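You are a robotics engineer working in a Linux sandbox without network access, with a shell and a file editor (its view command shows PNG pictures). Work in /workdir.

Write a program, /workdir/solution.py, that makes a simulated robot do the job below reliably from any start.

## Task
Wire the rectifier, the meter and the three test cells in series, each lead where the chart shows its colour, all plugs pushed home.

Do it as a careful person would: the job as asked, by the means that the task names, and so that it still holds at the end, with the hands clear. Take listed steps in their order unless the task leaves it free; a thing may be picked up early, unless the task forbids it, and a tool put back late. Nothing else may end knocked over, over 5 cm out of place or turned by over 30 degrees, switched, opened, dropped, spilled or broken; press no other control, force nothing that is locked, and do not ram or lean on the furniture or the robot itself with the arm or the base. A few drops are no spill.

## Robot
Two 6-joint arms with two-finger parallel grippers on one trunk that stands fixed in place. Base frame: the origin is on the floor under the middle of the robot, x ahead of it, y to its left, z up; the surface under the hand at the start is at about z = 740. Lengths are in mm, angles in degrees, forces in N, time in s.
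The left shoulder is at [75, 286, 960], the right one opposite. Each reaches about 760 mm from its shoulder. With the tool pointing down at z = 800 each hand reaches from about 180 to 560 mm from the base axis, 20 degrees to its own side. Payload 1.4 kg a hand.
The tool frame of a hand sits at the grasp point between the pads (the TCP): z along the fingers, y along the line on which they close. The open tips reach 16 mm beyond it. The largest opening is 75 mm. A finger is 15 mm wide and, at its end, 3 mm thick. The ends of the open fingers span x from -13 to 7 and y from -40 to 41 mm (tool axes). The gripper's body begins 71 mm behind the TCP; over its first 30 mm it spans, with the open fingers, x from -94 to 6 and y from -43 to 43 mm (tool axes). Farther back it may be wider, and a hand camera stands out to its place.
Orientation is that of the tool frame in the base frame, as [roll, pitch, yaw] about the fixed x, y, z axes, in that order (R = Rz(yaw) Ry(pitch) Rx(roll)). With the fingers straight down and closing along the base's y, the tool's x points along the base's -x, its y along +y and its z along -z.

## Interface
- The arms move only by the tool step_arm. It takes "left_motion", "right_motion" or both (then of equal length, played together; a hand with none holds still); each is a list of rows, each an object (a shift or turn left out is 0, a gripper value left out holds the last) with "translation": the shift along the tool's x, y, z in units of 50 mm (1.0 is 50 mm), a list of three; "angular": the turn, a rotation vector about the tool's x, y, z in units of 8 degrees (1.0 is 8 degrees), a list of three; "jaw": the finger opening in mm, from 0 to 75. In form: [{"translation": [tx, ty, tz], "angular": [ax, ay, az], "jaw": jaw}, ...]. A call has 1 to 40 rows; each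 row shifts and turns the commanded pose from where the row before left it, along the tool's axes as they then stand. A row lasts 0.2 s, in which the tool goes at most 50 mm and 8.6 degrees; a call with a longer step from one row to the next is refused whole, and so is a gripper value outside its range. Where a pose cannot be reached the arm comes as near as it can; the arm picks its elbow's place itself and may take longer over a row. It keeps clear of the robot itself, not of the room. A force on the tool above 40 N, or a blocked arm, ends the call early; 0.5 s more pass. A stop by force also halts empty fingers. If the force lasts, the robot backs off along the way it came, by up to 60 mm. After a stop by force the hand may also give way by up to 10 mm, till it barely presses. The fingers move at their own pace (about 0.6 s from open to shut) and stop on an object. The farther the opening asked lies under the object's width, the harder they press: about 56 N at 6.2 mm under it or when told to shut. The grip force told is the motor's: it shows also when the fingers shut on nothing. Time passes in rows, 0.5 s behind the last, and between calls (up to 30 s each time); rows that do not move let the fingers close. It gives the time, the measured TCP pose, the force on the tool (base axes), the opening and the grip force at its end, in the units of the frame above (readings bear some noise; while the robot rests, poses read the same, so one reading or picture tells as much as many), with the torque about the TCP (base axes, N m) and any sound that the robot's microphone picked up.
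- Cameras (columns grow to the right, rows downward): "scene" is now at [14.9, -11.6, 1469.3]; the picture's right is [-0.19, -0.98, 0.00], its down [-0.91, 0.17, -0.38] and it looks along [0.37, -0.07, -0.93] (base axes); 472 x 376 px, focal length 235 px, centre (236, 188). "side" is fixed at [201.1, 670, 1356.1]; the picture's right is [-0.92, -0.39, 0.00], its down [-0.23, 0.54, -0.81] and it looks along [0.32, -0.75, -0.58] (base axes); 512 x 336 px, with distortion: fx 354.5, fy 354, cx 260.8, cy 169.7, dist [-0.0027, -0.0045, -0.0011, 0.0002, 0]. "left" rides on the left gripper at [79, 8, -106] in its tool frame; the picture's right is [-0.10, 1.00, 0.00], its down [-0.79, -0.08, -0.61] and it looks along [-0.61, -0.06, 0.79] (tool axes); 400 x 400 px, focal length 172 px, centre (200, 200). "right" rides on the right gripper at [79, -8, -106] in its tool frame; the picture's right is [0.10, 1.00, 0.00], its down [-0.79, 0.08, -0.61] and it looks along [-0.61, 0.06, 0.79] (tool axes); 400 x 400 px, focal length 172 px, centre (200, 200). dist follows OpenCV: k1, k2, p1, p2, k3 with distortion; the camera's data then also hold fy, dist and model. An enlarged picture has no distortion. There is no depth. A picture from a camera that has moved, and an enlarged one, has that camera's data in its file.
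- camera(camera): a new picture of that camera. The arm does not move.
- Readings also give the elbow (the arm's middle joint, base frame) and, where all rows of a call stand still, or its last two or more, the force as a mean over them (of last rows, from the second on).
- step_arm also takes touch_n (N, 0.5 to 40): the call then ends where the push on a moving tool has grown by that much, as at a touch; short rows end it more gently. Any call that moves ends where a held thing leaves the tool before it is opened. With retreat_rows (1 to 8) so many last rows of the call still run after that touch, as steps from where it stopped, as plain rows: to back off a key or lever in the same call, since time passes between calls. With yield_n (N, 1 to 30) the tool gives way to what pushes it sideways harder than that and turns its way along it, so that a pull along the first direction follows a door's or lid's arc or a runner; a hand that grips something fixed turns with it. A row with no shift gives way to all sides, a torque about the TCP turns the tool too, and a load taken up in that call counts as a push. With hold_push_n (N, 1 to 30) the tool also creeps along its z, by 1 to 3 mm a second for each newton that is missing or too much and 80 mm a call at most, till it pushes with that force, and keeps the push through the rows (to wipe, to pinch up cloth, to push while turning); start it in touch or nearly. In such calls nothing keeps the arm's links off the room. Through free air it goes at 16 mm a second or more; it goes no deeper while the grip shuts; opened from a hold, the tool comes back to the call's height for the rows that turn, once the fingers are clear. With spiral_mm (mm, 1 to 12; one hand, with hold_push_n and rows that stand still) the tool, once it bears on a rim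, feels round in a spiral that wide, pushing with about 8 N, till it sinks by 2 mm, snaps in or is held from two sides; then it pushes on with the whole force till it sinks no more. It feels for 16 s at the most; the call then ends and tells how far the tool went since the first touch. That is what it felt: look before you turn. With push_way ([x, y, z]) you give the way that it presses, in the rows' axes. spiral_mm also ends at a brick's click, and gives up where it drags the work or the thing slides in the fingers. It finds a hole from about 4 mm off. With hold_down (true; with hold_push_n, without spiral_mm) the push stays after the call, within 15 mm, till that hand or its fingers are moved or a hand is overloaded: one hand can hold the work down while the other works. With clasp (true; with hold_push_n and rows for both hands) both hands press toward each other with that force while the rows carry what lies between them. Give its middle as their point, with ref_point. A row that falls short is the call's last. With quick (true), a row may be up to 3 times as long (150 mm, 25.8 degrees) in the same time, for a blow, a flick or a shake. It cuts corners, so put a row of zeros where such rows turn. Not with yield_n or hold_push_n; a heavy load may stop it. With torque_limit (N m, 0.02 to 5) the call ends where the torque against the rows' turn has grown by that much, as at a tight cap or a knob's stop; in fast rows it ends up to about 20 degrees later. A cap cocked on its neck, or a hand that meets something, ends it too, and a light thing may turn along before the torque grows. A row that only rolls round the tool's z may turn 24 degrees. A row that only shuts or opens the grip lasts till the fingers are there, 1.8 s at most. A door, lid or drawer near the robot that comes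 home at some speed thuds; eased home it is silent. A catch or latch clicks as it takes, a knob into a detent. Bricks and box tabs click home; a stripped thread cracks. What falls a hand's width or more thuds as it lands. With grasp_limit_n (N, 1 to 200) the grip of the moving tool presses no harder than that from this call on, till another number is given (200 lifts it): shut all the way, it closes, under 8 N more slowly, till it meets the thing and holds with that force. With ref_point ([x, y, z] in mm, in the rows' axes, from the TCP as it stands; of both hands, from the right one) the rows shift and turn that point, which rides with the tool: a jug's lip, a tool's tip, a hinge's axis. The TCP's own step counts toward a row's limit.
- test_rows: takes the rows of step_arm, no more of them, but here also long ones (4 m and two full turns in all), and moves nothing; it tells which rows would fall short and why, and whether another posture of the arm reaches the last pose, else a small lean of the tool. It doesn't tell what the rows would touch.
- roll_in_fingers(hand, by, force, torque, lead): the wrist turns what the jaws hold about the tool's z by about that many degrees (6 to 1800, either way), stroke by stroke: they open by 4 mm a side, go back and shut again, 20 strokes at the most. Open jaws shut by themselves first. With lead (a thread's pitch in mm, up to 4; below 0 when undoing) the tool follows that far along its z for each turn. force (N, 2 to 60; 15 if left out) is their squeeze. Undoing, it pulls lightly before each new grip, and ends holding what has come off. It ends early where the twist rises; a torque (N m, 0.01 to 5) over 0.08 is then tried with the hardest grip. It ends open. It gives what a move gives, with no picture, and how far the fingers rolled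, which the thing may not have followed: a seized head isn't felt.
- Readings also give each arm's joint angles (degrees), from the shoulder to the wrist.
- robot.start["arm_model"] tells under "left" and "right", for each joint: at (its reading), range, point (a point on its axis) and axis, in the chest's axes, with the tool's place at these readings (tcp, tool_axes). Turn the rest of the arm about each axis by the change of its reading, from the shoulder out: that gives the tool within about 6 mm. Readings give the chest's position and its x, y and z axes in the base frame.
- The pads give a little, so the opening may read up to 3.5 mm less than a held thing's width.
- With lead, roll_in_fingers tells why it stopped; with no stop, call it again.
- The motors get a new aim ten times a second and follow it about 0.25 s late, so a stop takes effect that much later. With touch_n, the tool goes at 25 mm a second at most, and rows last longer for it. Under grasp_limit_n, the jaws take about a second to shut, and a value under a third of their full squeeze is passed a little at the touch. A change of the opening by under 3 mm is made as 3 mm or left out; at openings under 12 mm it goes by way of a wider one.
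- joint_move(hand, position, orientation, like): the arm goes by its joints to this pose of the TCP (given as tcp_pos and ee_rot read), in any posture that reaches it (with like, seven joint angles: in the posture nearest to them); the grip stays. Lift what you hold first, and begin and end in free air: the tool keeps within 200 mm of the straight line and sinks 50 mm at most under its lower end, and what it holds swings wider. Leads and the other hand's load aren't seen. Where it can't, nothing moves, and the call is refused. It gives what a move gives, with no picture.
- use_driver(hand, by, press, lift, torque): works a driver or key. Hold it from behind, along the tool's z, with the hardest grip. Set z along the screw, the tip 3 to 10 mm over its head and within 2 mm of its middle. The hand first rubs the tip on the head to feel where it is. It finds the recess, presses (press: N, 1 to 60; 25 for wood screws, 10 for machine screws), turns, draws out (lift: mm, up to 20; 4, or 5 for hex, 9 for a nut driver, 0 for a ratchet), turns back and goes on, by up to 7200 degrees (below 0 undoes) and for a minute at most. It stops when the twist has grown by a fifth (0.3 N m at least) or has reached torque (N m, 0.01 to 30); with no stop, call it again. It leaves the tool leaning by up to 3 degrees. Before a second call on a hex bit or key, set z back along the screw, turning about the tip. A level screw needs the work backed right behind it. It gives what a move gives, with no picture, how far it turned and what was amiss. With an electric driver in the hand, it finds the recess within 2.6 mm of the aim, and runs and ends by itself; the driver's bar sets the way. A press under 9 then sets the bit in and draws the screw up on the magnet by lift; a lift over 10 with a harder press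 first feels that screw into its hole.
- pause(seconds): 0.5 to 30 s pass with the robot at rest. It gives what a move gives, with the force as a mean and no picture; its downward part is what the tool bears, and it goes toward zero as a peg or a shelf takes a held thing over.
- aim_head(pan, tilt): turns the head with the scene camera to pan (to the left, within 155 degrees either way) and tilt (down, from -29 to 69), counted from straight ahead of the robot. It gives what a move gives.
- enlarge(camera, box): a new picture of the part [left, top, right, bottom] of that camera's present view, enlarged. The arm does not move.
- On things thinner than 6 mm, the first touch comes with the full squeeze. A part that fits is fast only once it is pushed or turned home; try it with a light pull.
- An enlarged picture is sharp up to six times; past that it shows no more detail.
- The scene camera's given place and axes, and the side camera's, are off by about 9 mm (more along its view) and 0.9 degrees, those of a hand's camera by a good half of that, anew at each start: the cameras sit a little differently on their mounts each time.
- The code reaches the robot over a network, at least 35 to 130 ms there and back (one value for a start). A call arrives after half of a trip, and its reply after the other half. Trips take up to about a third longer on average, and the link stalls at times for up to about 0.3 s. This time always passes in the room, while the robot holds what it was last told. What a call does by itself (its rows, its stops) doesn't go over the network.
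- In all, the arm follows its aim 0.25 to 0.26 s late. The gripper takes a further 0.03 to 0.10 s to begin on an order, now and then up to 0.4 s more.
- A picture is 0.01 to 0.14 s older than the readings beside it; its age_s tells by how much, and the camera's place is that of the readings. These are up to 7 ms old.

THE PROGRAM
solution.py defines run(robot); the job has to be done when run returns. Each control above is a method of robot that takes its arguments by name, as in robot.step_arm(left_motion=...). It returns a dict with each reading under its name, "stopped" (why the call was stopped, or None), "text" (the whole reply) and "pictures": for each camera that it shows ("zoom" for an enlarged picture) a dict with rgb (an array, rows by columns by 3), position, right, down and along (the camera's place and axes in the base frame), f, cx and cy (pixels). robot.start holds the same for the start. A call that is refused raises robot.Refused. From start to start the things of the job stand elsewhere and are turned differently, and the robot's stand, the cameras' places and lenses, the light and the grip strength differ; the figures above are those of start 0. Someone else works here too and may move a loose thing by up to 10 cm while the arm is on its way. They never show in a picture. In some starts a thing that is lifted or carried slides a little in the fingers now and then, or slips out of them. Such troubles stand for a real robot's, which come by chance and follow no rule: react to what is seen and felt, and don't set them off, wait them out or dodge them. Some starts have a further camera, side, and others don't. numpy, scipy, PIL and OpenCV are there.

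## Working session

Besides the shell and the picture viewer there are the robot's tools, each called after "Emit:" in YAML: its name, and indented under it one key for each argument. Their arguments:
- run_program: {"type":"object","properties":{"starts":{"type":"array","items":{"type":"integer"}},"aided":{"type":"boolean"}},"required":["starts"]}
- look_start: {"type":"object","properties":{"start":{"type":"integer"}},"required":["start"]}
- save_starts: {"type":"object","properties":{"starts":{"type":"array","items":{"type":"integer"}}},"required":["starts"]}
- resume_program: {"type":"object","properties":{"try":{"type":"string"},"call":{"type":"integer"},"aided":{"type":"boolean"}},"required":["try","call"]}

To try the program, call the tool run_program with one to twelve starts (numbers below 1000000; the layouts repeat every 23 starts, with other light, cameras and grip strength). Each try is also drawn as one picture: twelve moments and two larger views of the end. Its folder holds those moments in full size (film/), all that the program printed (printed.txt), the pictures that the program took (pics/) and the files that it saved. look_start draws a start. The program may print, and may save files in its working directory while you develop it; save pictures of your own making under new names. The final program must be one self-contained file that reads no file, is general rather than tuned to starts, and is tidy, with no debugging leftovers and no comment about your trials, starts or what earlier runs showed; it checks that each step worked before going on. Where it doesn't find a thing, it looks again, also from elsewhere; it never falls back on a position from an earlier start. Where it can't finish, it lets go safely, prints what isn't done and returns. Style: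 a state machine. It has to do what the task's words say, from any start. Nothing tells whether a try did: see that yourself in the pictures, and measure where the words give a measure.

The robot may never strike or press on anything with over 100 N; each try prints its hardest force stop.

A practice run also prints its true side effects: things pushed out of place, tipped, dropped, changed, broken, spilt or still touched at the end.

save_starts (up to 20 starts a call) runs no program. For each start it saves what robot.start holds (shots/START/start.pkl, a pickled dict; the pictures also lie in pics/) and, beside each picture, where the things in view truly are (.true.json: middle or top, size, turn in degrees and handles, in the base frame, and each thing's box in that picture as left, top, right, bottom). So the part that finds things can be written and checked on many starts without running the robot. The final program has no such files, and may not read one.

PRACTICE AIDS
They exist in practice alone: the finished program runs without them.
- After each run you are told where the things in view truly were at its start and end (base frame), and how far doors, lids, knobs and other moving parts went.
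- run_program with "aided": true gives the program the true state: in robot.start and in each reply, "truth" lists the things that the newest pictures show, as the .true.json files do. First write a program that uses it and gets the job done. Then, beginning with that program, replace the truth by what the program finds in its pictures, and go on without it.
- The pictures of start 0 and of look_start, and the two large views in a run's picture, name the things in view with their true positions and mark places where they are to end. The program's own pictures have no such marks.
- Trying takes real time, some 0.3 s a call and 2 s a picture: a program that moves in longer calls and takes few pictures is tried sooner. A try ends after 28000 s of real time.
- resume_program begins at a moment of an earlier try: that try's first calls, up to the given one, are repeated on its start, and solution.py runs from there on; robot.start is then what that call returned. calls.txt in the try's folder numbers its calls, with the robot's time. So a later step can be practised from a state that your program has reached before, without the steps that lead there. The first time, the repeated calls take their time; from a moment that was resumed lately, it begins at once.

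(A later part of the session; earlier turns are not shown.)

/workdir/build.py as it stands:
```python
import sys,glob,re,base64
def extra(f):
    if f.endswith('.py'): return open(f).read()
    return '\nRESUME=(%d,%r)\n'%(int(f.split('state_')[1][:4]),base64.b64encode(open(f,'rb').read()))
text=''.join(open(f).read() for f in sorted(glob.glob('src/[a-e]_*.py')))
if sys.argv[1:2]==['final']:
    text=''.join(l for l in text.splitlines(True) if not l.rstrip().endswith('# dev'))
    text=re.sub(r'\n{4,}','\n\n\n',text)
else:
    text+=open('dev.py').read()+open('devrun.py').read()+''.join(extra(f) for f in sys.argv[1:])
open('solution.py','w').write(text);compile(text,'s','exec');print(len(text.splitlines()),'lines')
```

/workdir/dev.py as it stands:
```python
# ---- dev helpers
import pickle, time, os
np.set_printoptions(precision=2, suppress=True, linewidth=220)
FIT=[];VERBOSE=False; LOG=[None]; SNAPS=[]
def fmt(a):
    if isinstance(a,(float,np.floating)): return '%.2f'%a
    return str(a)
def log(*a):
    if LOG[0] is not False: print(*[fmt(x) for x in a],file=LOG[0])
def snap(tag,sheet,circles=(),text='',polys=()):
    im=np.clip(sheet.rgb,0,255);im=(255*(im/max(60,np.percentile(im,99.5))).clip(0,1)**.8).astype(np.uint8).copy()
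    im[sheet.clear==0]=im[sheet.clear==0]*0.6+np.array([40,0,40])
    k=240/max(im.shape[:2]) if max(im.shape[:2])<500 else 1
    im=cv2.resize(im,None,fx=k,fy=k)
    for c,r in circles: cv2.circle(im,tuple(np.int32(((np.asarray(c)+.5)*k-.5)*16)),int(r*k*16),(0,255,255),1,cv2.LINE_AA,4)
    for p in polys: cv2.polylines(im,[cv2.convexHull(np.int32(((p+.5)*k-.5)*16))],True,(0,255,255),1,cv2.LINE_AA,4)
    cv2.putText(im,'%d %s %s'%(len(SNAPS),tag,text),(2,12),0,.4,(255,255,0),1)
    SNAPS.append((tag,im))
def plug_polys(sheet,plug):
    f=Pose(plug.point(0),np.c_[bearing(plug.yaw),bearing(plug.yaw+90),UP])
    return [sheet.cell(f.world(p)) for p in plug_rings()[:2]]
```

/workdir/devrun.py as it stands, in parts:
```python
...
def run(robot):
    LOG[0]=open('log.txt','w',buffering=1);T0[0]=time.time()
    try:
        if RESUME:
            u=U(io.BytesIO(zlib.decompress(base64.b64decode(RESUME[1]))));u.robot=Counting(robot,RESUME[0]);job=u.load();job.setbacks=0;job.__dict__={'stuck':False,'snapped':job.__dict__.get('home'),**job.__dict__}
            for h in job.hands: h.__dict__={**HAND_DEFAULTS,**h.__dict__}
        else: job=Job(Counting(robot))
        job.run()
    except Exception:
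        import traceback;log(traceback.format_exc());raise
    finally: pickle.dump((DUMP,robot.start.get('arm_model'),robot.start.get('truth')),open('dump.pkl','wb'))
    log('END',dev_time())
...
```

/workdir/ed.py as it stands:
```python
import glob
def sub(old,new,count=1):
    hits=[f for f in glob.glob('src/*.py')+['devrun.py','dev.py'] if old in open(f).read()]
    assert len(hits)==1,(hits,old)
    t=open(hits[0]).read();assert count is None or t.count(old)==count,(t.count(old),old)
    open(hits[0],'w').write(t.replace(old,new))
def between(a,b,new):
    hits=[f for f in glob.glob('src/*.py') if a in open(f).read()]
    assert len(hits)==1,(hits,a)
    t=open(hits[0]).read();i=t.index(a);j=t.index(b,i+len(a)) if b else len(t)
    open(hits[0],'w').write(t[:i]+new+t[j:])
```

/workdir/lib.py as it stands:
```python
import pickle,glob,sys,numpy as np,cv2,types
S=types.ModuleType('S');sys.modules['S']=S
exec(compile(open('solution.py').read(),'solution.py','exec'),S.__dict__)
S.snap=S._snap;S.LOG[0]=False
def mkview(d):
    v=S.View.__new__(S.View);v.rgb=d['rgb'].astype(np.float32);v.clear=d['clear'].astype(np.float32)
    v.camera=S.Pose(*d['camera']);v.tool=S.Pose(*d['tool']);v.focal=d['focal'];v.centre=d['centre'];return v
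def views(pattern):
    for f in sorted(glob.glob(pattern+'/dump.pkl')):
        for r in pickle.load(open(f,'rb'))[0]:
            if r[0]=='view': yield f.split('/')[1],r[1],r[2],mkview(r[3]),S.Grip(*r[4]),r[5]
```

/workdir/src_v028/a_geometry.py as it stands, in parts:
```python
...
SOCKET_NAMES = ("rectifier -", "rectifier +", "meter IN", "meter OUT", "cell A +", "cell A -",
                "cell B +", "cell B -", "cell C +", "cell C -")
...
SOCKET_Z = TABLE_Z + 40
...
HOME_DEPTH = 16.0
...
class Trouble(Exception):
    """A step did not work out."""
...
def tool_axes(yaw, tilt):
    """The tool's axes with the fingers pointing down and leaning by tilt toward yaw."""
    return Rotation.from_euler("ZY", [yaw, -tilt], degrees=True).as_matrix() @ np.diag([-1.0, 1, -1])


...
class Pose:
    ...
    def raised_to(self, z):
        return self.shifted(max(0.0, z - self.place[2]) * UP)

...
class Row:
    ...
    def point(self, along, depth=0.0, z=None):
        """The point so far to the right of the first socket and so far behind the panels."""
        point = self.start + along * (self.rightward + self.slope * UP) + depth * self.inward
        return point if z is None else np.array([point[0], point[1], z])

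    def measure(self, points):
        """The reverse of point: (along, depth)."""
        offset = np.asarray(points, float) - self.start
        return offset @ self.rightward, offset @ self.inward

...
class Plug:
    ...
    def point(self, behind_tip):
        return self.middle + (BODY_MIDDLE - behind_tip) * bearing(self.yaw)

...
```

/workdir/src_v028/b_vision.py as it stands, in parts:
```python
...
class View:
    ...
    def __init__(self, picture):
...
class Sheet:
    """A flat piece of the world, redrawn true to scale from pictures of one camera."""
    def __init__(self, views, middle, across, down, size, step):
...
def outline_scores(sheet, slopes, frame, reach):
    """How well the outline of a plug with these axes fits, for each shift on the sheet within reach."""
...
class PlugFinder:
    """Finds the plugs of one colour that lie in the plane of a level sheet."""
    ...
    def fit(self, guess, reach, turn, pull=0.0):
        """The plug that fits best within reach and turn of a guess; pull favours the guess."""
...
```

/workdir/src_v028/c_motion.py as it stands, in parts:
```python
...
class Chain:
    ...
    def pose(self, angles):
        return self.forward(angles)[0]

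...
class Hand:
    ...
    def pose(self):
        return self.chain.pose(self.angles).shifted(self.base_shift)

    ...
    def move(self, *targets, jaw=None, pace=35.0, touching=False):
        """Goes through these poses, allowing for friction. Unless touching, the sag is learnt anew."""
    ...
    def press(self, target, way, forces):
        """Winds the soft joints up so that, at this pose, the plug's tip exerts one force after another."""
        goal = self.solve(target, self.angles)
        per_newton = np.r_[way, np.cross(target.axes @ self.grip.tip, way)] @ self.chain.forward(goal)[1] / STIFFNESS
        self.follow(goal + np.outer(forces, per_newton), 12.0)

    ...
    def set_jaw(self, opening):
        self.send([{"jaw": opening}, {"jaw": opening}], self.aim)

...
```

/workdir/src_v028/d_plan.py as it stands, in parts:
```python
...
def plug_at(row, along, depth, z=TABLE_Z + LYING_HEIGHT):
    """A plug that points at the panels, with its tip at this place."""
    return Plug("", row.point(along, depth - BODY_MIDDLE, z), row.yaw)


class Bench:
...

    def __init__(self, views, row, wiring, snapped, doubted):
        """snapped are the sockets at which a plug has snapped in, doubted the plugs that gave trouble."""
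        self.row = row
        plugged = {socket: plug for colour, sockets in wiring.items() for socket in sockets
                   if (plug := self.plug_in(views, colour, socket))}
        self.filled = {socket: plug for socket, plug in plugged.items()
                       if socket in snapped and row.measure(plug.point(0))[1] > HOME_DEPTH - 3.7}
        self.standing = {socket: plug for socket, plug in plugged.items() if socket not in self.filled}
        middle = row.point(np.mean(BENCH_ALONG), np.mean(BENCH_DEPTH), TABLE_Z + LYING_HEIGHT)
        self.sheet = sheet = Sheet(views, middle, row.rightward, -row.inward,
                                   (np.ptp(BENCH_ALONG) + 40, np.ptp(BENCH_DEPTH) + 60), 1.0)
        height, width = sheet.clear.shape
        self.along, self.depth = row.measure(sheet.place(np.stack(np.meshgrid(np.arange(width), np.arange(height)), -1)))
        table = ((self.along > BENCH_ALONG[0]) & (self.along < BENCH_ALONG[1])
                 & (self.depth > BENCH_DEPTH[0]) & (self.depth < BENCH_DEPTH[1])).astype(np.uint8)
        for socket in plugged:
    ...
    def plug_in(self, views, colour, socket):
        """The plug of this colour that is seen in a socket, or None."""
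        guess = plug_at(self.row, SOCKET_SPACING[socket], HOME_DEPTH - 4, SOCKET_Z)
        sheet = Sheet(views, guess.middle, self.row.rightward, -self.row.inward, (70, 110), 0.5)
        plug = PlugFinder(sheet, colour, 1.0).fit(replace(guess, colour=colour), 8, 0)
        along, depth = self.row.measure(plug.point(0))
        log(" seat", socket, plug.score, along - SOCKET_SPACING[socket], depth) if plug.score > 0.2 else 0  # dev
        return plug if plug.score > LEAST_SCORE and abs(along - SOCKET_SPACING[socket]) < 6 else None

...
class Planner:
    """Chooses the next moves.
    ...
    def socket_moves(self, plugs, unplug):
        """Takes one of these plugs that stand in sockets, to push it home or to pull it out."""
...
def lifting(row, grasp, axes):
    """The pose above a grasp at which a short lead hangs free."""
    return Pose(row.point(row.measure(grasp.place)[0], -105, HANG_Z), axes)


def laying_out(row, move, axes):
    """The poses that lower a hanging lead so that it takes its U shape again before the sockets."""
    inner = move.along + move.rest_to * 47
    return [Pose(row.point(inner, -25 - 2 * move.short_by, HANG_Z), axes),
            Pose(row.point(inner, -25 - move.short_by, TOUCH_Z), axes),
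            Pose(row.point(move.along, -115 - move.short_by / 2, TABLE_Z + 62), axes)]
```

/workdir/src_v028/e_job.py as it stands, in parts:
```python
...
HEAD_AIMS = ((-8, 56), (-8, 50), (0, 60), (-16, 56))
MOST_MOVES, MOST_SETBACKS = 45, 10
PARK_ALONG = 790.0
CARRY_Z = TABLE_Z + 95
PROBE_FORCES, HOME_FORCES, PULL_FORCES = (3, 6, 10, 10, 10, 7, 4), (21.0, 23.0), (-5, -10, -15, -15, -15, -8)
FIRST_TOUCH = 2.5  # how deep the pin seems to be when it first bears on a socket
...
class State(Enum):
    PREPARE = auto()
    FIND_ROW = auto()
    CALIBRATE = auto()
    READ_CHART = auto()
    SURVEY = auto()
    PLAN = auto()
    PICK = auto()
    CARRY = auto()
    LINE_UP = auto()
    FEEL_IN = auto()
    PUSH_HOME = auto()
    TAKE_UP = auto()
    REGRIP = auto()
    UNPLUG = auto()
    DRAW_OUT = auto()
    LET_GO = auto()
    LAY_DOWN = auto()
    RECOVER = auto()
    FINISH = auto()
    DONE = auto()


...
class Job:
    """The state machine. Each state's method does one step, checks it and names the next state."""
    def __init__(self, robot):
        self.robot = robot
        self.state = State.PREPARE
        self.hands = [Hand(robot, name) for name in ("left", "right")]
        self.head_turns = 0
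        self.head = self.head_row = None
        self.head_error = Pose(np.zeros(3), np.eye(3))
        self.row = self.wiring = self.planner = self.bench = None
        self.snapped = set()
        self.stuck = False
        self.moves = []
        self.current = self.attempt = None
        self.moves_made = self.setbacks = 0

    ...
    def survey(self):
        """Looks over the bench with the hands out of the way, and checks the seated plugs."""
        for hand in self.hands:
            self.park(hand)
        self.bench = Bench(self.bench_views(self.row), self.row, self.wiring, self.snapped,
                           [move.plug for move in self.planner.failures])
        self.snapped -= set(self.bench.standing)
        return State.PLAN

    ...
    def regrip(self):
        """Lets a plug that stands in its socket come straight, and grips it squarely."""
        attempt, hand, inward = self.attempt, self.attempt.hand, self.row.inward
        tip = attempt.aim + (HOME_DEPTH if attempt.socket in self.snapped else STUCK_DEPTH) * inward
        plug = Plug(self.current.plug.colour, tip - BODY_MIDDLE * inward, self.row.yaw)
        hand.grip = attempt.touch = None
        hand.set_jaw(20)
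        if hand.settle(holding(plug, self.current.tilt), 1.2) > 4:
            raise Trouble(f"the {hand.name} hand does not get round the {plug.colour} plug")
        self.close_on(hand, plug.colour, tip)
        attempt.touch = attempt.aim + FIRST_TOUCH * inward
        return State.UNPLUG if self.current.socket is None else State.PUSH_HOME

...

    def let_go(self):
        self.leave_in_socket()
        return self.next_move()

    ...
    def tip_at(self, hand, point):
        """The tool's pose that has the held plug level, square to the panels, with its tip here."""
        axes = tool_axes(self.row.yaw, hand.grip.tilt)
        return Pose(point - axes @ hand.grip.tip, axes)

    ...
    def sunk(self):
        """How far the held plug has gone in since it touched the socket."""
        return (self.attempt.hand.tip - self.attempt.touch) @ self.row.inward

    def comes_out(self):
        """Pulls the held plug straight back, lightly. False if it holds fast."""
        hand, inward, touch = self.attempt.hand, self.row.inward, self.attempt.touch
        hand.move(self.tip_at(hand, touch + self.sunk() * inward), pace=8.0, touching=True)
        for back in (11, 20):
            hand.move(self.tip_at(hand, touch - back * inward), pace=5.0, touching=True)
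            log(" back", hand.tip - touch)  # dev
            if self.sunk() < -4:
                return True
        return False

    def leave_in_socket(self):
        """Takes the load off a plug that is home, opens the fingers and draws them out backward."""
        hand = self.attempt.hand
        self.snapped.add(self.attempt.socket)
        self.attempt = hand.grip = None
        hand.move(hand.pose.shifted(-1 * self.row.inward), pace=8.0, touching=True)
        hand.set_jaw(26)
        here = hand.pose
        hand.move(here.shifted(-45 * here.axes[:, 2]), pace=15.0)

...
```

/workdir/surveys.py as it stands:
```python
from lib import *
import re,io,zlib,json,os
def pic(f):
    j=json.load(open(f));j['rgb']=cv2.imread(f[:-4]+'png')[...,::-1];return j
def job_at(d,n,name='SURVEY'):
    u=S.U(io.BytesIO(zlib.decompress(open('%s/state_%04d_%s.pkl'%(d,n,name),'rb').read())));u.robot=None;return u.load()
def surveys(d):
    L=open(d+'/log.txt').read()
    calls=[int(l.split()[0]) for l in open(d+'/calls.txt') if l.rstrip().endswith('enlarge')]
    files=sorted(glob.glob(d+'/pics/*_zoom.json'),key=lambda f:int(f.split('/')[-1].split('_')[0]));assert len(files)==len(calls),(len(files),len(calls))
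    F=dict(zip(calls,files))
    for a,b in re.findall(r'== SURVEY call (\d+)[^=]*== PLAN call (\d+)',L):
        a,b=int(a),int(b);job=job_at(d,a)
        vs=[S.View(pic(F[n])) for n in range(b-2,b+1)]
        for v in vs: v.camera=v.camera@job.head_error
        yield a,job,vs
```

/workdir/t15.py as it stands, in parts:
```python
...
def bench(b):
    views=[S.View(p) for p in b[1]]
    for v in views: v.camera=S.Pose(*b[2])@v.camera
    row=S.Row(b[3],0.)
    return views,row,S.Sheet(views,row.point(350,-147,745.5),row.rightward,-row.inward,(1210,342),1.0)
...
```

```bash
cd /workdir; grep '^ seat 1 \|^plan' runs/028_start67/log.txt | cut -c1-100 | tail -24; ls runs/028_start67/*bench* | tail -9; for d in runs/028_*; do grep -h '^bench' $d/log.txt | grep -v 'unseen set() standing \[\]' | cut -c1-60 | sed "s|^|$d |"; done
```

```text
plan right black [721. -86.] 4 -> 685.00 9 rest 0 0 cost 0.34 tilt 38.00 skew 0 jaw 30.00
plan right green [593. -76.] 14 -> 735.00 None rest 1 0.00 cost 3.70 tilt 42.00 skew 0 jaw 30.00
plan right blue [ 461. -196.] -21 -> 625.00 8 rest -1 0.00 cost 15.50 tilt 38.00 skew 0 jaw 30.00
plan right blue [452. -32.] 38 -> 545.00 7 rest 0 0 cost 13.01 tilt 42.00 skew -40 jaw 30.00
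plan right green [ 783. -106.] 15 -> 485.00 6 rest -1 0.00 cost 8.50 tilt 38.00 skew 0 jaw 30.00
plan right green [405. -95.] 4 -> 405.00 5 rest 0 0 cost 12.50 tilt 38.00 skew 0 jaw 30.00
plan right green [403. -92.] 18 -> 405.00 5 rest 0 0 cost 21.06 tilt 38.00 skew 12 jaw 30.00
plan left yellow [ 85. -82.] -18 -> -140.00 None rest 1 0.00 cost 19.32 tilt 38.00 skew 0 jaw 30.00
plan left red [205. -68.] -20 -> 70.00 1 rest 1 0.00 cost 28.21 tilt 38.00 skew 0 jaw 30.00
 seat 1 0.73 -0.36 9.68
plan left red from 1 -> 70.00 1 rest 0
 seat 1 0.74 -0.26 8.48
plan left red from 1 -> 70.00 1 rest 0
 seat 1 0.74 -0.27 8.61
plan left red from 1 -> 70.00 1 rest 0
 seat 1 0.73 1.53 17.75
plan left red [168. -73.] -26 -> 175.00 2 rest 0 0 cost 1.97 tilt 38.00 skew 0 jaw 30.00
 seat 1 0.74 0.58 17.90
plan left yellow [-142.  -90.] -4 -> 104.00 None rest 1 0.00 cost 44.49 tilt 38.00 skew 0 jaw 30.00
 seat 1 0.75 -0.51 18.09
plan right yellow [183. -94.] -3 -> 345.00 4 rest -1 0.00 cost 8.16 tilt 38.00 skew 0 jaw 30.00
 seat 1 0.74 -0.50 17.97
plan right yellow [258. -77.] 16 -> 235.00 3 rest 0 0 cost 0.00 tilt 38.00 skew 0 jaw 30.00
 seat 1 0.74 -0.52 18.07
runs/028_start67/s076_bench.jpg
runs/028_start67/s083_bench.jpg
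runs/028_start67/s084_bench.jpg
runs/028_start67/s085_bench.jpg
runs/028_start67/s090_bench.jpg
runs/028_start67/s096_bench.jpg
runs/028_start67/s099_bench.jpg
runs/028_start67/s107_bench.jpg
runs/028_start67/s113_bench.jpg
runs/028_start67 bench unseen {1} standing [1] ('red', [163, -76], -26, 0.8) 
runs/028_start67 bench unseen {1} standing [1] ('red', [163, -76], -27, 0.8) 
runs/028_start67 bench unseen {1} standing [1] ('red', [164, -76], -27, 0.79)
```

```bash
cd /workdir; cat > t32.py <<'E'
from surveys import *
d='runs/028_start67'
ims=[]
for a,job,vs in surveys(d):
    if 1 not in job.snapped: continue
    row=job.row
    g=S.plug_at(row,70,12,S.SOCKET_Z)
    sh=S.Sheet(vs,g.middle,row.rightward,-row.inward,(160,160),0.5)
    p=S.PlugFinder(sh,'red',1.0).fit(S.replace(g,colour='red'),8,0)
    im=np.clip(sh.rgb*1.2,0,255).astype(np.uint8).copy()
    im2=im.copy()
    for q in S.plug_polys(sh,p): cv2.polylines(im2,[cv2.convexHull(np.int32(q*16))],True,(0,255,255),1,cv2.LINE_AA,4)
    ims.append(np.vstack([im,im2]));print(a,row.measure(p.point(0)))
    if len(ims)==4: break
cv2.imwrite('v/a.png',np.hstack(ims)[...,::-1])
E
python3 t32.py; grep -n 'plan left red \[205' runs/028_start67/log.txt
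```

```text
493 (np.float64(69.64001194336187), np.float64(9.679366757473165))
533 (np.float64(69.73757749276133), np.float64(8.483771035800233))
574 (np.float64(69.73109516118085), np.float64(8.613261749403684))
634 (np.float64(71.5344488937499), np.float64(17.75311214579831))
554:plan left red [205. -68.] -20 -> 70.00 1 rest 1 0.00 cost 28.21 tilt 38.00 skew 0 jaw 30.00
```

View /workdir/v/a.png

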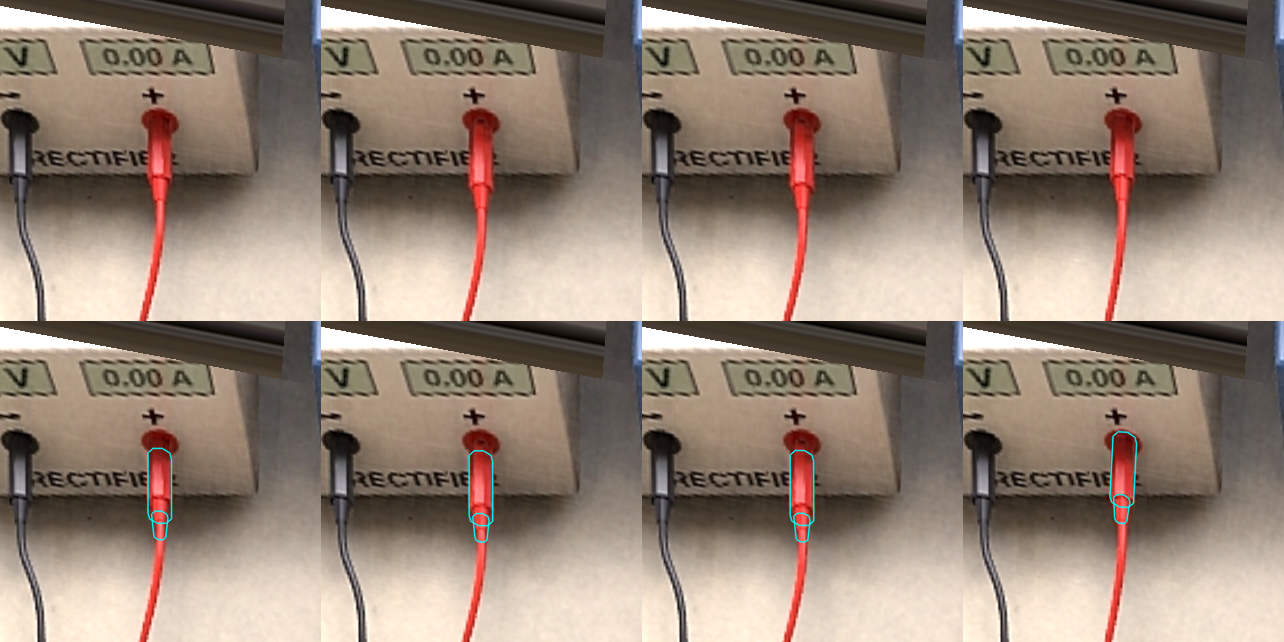

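```bash
cd /workdir; cat > t33.py <<'E'
import glob,re,sys,numpy as np,collections
for d in sorted(sum((glob.glob('runs/%s_*'%r) for r in sys.argv[1:]),[])):
    T=collections.defaultdict(list)
    for l in open(d+'/log.txt'):
        if l.startswith(' seat'):
            _,k,s,a,z=l.split()
            if float(s)>.33 and abs(float(a))<6: T[int(k)].append((float(z),float(s)))
    o=[]
    for k in sorted(T):
        z=np.array(T[k])[:,0]
        if np.ptp(z)>0.8 or z.min()<13.5: o.append('%d:%s'%(k,np.round(z,1).tolist()))
    print(d[5:],'minscore %.2f'%min(s for v in T.values() for _,s in v),' '.join(o))
E
python3 t33.py 024 028
```

```text
024_start39 minscore 0.77 
024_start40 minscore 0.77 
024_start41 minscore 0.76 
024_start42 minscore 0.75 
024_start43 minscore 0.77 
024_start44 minscore 0.59 4:[17.4, 17.5, 17.4, 17.3, 17.4, 17.4, 17.1, 16.7, 17.7, 17.2, 17.3, 16.9, 17.8, 17.1, 17.2, 16.9] 7:[17.4, 17.5, 17.5, 17.2, 16.7, 18.0, 17.4, 17.3, 16.9, 18.0, 17.5, 17.4, 16.8] 8:[15.0, 14.9, 14.3, 15.7, 14.9, 15.0, 14.3, 15.7, 14.9, 14.7, 14.2] 9:[17.0, 16.7, 16.9, 15.9, 17.4, 16.9, 16.7, 15.9, 17.7, 16.7, 17.0, 16.2]
024_start45 minscore 0.64 
024_start46 minscore 0.80 
024_start47 minscore 0.64 9:[16.4, 16.3, 17.0, 17.0, 17.0, 16.9, 17.2, 17.3, 17.0, 17.0, 16.8, 16.8]
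024_start49 minscore 0.75 
024_start50 minscore 0.77 
024_start54 minscore 0.78 
028_start63 minscore 0.77 
028_start65 minscore 0.79 
028_start67 minscore 0.73 1:[9.7, 8.5, 8.6, 17.8, 17.9, 18.1, 18.0, 18.1]
028_start69 minscore 0.79 
028_start70 minscore 0.82 
028_start71 minscore 0.78 0:[18.0, 17.8, 17.9, 17.8, 17.9, 17.9, 17.9, 17.9, 17.8, 16.8, 17.5]
028_start72 minscore 0.77 
028_start73 minscore 0.76 
028_start74 minscore 0.65 
028_start75 minscore 0.67 
028_start76 minscore 0.78 
028_start77 minscore 0.79 
```

```bash
cd /workdir; cat > t32.py <<'E'
from surveys import *
d='runs/028_start67'
ims=[]
for a,job,vs in surveys(d):
    if 1 not in job.snapped: continue
    row=job.row
    g=S.plug_at(row,70,12,S.SOCKET_Z)
    sh=S.Sheet(vs,g.middle,row.rightward,-row.inward,(36,80),0.125)
    im=np.clip(sh.rgb*1.0,0,255).astype(np.uint8).copy()
    for y in range(0,im.shape[0],40): im[y,:20]=0;im[y,-20:]=0
    ims.append(im)
    sh=S.Sheet(vs,g.middle,row.rightward,-row.inward,(70,110),0.5)
    f=S.PlugFinder(sh,'red',1.0)
    sc,shifts=S.outline_scores(sh,f.slopes,g.frame,(3,10))
    print(a,np.round(sc.max(axis=1)[::2],2))
    if len(ims)==4: break
cv2.imwrite('v/a.png',np.hstack(ims)[...,::-1])
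E
python3 t32.py
```

```text
493 [0.52 0.59 0.66 0.71 0.72 0.71 0.69 0.69 0.7  0.71 0.72 0.72 0.73 0.73 0.72 0.7  0.68 0.66 0.64 0.62 0.6 ]
533 [0.47 0.54 0.61 0.64 0.65 0.63 0.62 0.64 0.67 0.7  0.71 0.72 0.73 0.73 0.73 0.73 0.72 0.71 0.69 0.67 0.64]
574 [0.48 0.54 0.61 0.65 0.66 0.64 0.63 0.65 0.68 0.7  0.72 0.73 0.73 0.74 0.74 0.73 0.72 0.71 0.69 0.67 0.65]
634 [0.52 0.59 0.67 0.71 0.72 0.71 0.68 0.68 0.69 0.7  0.71 0.71 0.71 0.72 0.71 0.7  0.68 0.66 0.64 0.62 0.6 ]
```

View /workdir/v/a.png

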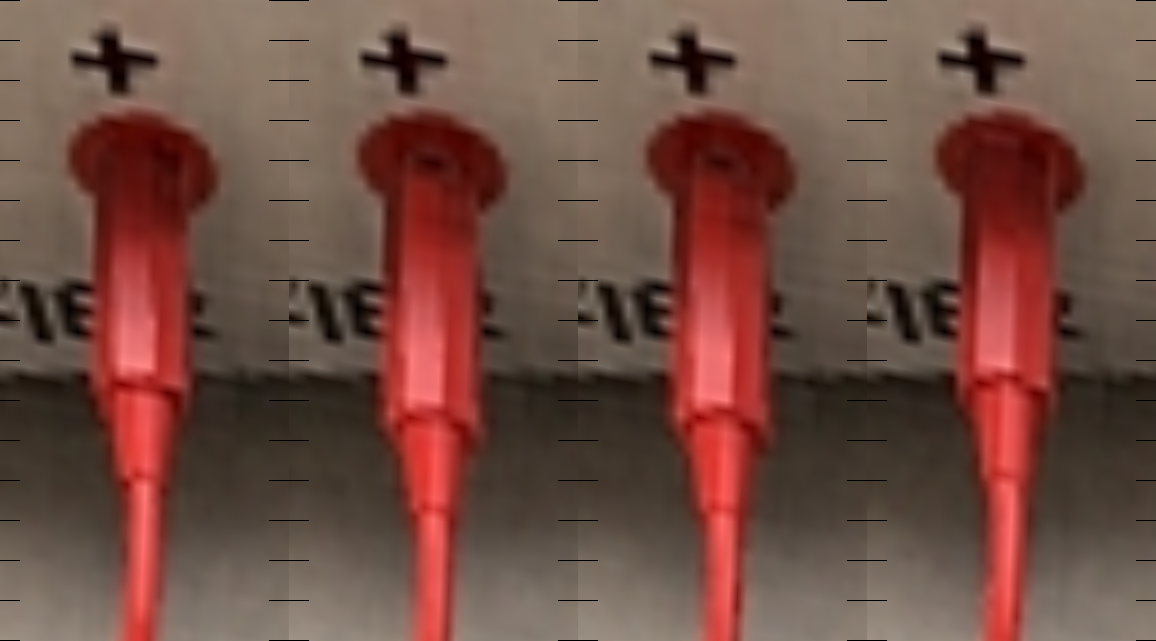

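```bash
cd /workdir; cat > p14.py <<'E'
from ed import *
sub('''    def __init__(self, views, row, wiring, snapped, doubted):
        """snapped are the sockets at which a plug has snapped in, doubted the plugs that gave trouble."""
''','''    def __init__(self, views, row, wiring, snapped, reseated, doubted):
        """A plug fills a socket if it has snapped in there and looks deep enough, or has been reseated.

        doubted are the loose plugs that gave trouble.
        """
''')
sub('''        self.filled = {socket: plug for socket, plug in plugged.items()
                       if socket in snapped and row.measure(plug.point(0))[1] > HOME_DEPTH - 3.7}
''','''        self.filled = {socket: plug for socket, plug in plugged.items() if socket in snapped
                       and (socket in reseated or row.measure(plug.point(0))[1] > HOME_DEPTH - 3.7)}
''')
sub('''SOCKET_SPACING[socket], HOME_DEPTH - 4, SOCKET_Z)''','''SOCKET_SPACING[socket], HOME_DEPTH, SOCKET_Z)''')
sub('''fit(replace(guess, colour=colour), 8, 0)''','''fit(replace(guess, colour=colour), 11, 0, pull=0.004)''')
sub('''        self.snapped = set()
''','''        self.snapped, self.reseated = set(), set()
''')
sub('''self.wiring, self.snapped,
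                           [move''','''self.wiring, self.snapped, self.reseated,
                           [move''')
sub('''        self.snapped -= set(self.bench.standing)
''','''        self.reseated |= self.snapped & set(self.bench.standing)
        self.snapped -= set(self.bench.standing)
''')
sub('''    UNPLUG = auto()
''','')
between('''        return State.UNPLUG if''','''    def let_go(self):''','''        return State.DRAW_OUT if self.current.socket is None else State.PUSH_HOME

    def draw_out(self):
        """Draws the pin out of its socket, for a new try or to lay the lead out afresh."""
        attempt, hand, inward = self.attempt, self.attempt.hand, self.row.inward
        if not self.comes_out():
            raise Trouble(f"the {hand.grip.colour} plug does not come out of {SOCKET_NAMES[attempt.socket]}")
        if self.current.socket is None:
            self.attempt = None
            hand.move(self.tip_at(hand, attempt.hole - 30 * inward), pace=15.0)
            return State.CARRY
        attempt.hole = attempt.hole + np.clip((attempt.touch - attempt.aim) @ inward - FIRST_TOUCH, -6, 3) * inward
        attempt.touch = None
        return State.LINE_UP

''')
between('''    def comes_out(self):''','''    def leave_in_socket''','''    def comes_out(self):
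        """Pulls the held plug straight back, lightly at first. False if it holds fast."""
        hand, inward, touch = self.attempt.hand, self.row.inward, self.attempt.touch
        self.snapped.discard(self.attempt.socket)
        standing = self.tip_at(hand, touch + self.sunk() * inward)
        hand.move(standing, pace=8.0, touching=True)
        for back, forces in ((11, ()), (20, ()), (15, PULL_FORCES)):
            if forces:
                hand.press(standing, inward, forces)
            hand.move(self.tip_at(hand, touch - back * inward), pace=5.0, touching=True)
            log(" back", hand.tip - touch)  # dev
            if self.sunk() < -4:
                return True
        return False

''')
sub('''        self.snapped.add(self.attempt.socket)
        self.attempt = hand.grip = None
''','''        self.attempt = hand.grip = None
''')
sub('''"""Takes the load off a plug that is home, opens''','''"""Takes the load off a plug that stands in its socket, opens''')
sub("job.__dict__={'stuck':False,","job.__dict__={'stuck':False,'reseated':set(),")
E
python3 p14.py; python3 build.py; grep -n "heard_snap" src/*.py; cat x_a.py x_b.py x_c.py | head -80
```

```text
1675 lines
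src/c_motion.py:68:        self.heard_snap = False
src/c_motion.py:81:        self.heard_snap |= "snap" in reply["text"]
src/e_job.py:211:        hand.heard_snap = False
src/e_job.py:218:        return State.PUSH_HOME if self.sunk() > 4.2 or hand.heard_snap else State.DRAW_OUT
src/e_job.py:226:            log(" push", force, hand.tip - attempt.touch, hand.opening, hand.heard_snap)  # dev
src/e_job.py:229:            if hand.heard_snap:
src/e_job.py:242:        hand.heard_snap = False
src/e_job.py:452:                if attempt.hand.heard_snap or not self.comes_out():

def _push(self):
    hand, inward = self.attempt.hand, self.row.inward
    seat = hand.pose.shifted(4 * inward)
    for force in (21,23,25,27,29):
        if hand.heard_snap: break
        hand.press(seat, inward, np.r_[np.linspace(8, force, 4), force])
        r=self.robot.last
        log(" top", force, hand.tip - self.attempt.touch, r[hand.name+'_ft_force'], r[hand.name+'_ft_torque'], np.degrees(seat.turn_to(hand.pose)), hand.heard_snap)
        hand.press(seat, inward, (8,0))
    return State.DONE
Job.push_home=_push

def _let(self):
    global STUCK_DEPTH
    hand, inward = self.attempt.hand, self.row.inward
    def T(tag):
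        r=self.robot.camera(camera='scene')
        log(' T',tag,[(t['centre'],t['tilt']) for t in r['truth'] if t['name']=='green plug'])
    T('snap')
    STUCK_DEPTH=16
    self.regrip();T('regrip')
    hand.press(hand.pose.shifted(2*inward), inward, np.r_[np.linspace(8, 21, 4), [21] * 3, np.linspace(21, 0, 6)]);T('again')
    seat=hand.pose
    for f in (4,7,10,13,16,19):
        hand.heard_snap=False
        hand.press(seat, inward, (-f/2,-f,-f,-f,-f/2,0));T('pull %d'%f);log(' tip',hand.tip-self.attempt.touch,hand.opening)
        if self.sunk()<3: break
    return State.DONE
Job.let_go=_let

def shot(job,tag,along):
    v=job.look_from_head([job.row.point(a,d,z) for a in (along-170,along+190) for d,z in((-300,740),(-60,960))])
    im=np.clip(v.rgb*1.3,0,255).astype(np.uint8);cv2.imwrite('x%02d_%s.jpg'%(len(FIT2),tag),im[...,::-1]);FIT2.append(0)
FIT2=[]
def _carry(self):
    move = self.current = self.moves[0];hand=move.hand
    axes = tool_axes(self.row.yaw, hand.grip.tilt)
    a=self.row.measure(hand.tip)[0]
    shot(self,'0',a)
    lifted = hand.pose.raised_to(CARRY_Z);top=lifting(self.row, lifted, axes)
    hand.move(lifted);shot(self,'l',a)
    for k in (.25,.5,.75,1):
        hand.move(Pose(lifted.place+k*(top.place-lifted.place),top.axes));shot(self,str(k),a)
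    hanging, *lowering = laying_out(self.row, move, axes)
    hand.move(hanging);shot(self,'h',a-100)
    hand.move(lowering[0]);shot(self,'h2',a-100)
    return State.DONE
Job.carry=_carry
```

```bash
cd /workdir; python3 - <<'E'
from ed import *
sub('MOST_MOVES, MOST_SETBACKS = 45, 10','MOST_MOVES, MOST_SETBACKS = 50, 25')
E
cat > x_fault.py <<'E'

import random
FAULT={'rng':None,'todo':None}
_carry0=Job.carry;_choose0=Planner.choose;_line0=Job.line_up
def _faults(job):
    if FAULT['rng'] is None:
        FAULT['rng']=r=random.Random(str(job.robot.start['left_tcp_pos'])+str(job.robot.start['right_tcp_pos']))
        FAULT['todo']=r.sample(['hang','lift','last','black','unplug','line','lower'],3);log('FAULTS',FAULT['todo'])
    return FAULT['todo']
def _take(job,name,p=0.5):
    t=_faults(job)
    if name in t and FAULT['rng'].random()<p:
        t.remove(name);log('INJECT',name);return True
def _drop(hand):
    hand.set_jaw(18);hand.set_jaw(0);raise Trouble('injected slip')
def _carry(self):
    move=self.current=self.moves[0];hand=move.hand;r=FAULT['rng']
    _faults(self);r=FAULT['rng']
    axes=tool_axes(self.row.yaw,hand.grip.tilt);lifted=hand.pose.raised_to(CARRY_Z)
    if move.rest_to:
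        hanging,*lowering=laying_out(self.row,move,axes);top=lifting(self.row,lifted,axes)
        if _take(self,'hang',.4):
            hand.move(lifted,top,Pose(top.place+r.random()*(hanging.place-top.place),axes));_drop(hand)
        if _take(self,'lift',.4):
            hand.move(lifted,Pose(lifted.place+r.random()*(top.place-lifted.place),axes));_drop(hand)
        if _take(self,'lower',.4):
            hand.move(lifted,top,hanging);hand.move(*lowering[:r.choice([1,2])],pace=15.);_drop(hand)
    elif _take(self,'black' if move.plug.colour=='black' else 'last',.6):
        ahead=self.tip_at(hand,self.row.point(move.along,-30)).raised_to(CARRY_Z)
        hand.move(lifted,Pose(lifted.place+r.random()*(ahead.place-lifted.place),axes));_drop(hand)
    return _carry0(self)
def _line(self):
    if _take(self,'line',.25): _drop(self.attempt.hand)
    return _line0(self)
JOB=[None]
def _choose(self,bench,stuck):
    self.bench=bench
    begun=[c for c,s in self.wiring.items() if c!='black' and len(set(s)-set(bench.filled))==1]
    if begun and not bench.standing and _take(JOB[0],'unplug',.5):
        m=self.socket_moves({k:p for k,p in bench.filled.items() if p.colour in begun},unplug=True)
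        if m: return m
    return _choose0(self,bench,stuck)
def HOOK(job): JOB[0]=job
Job.carry=_carry;Job.line_up=_line;Planner.choose=_choose
E
python3 build.py x_fault.py
```

```text
1719 lines
```

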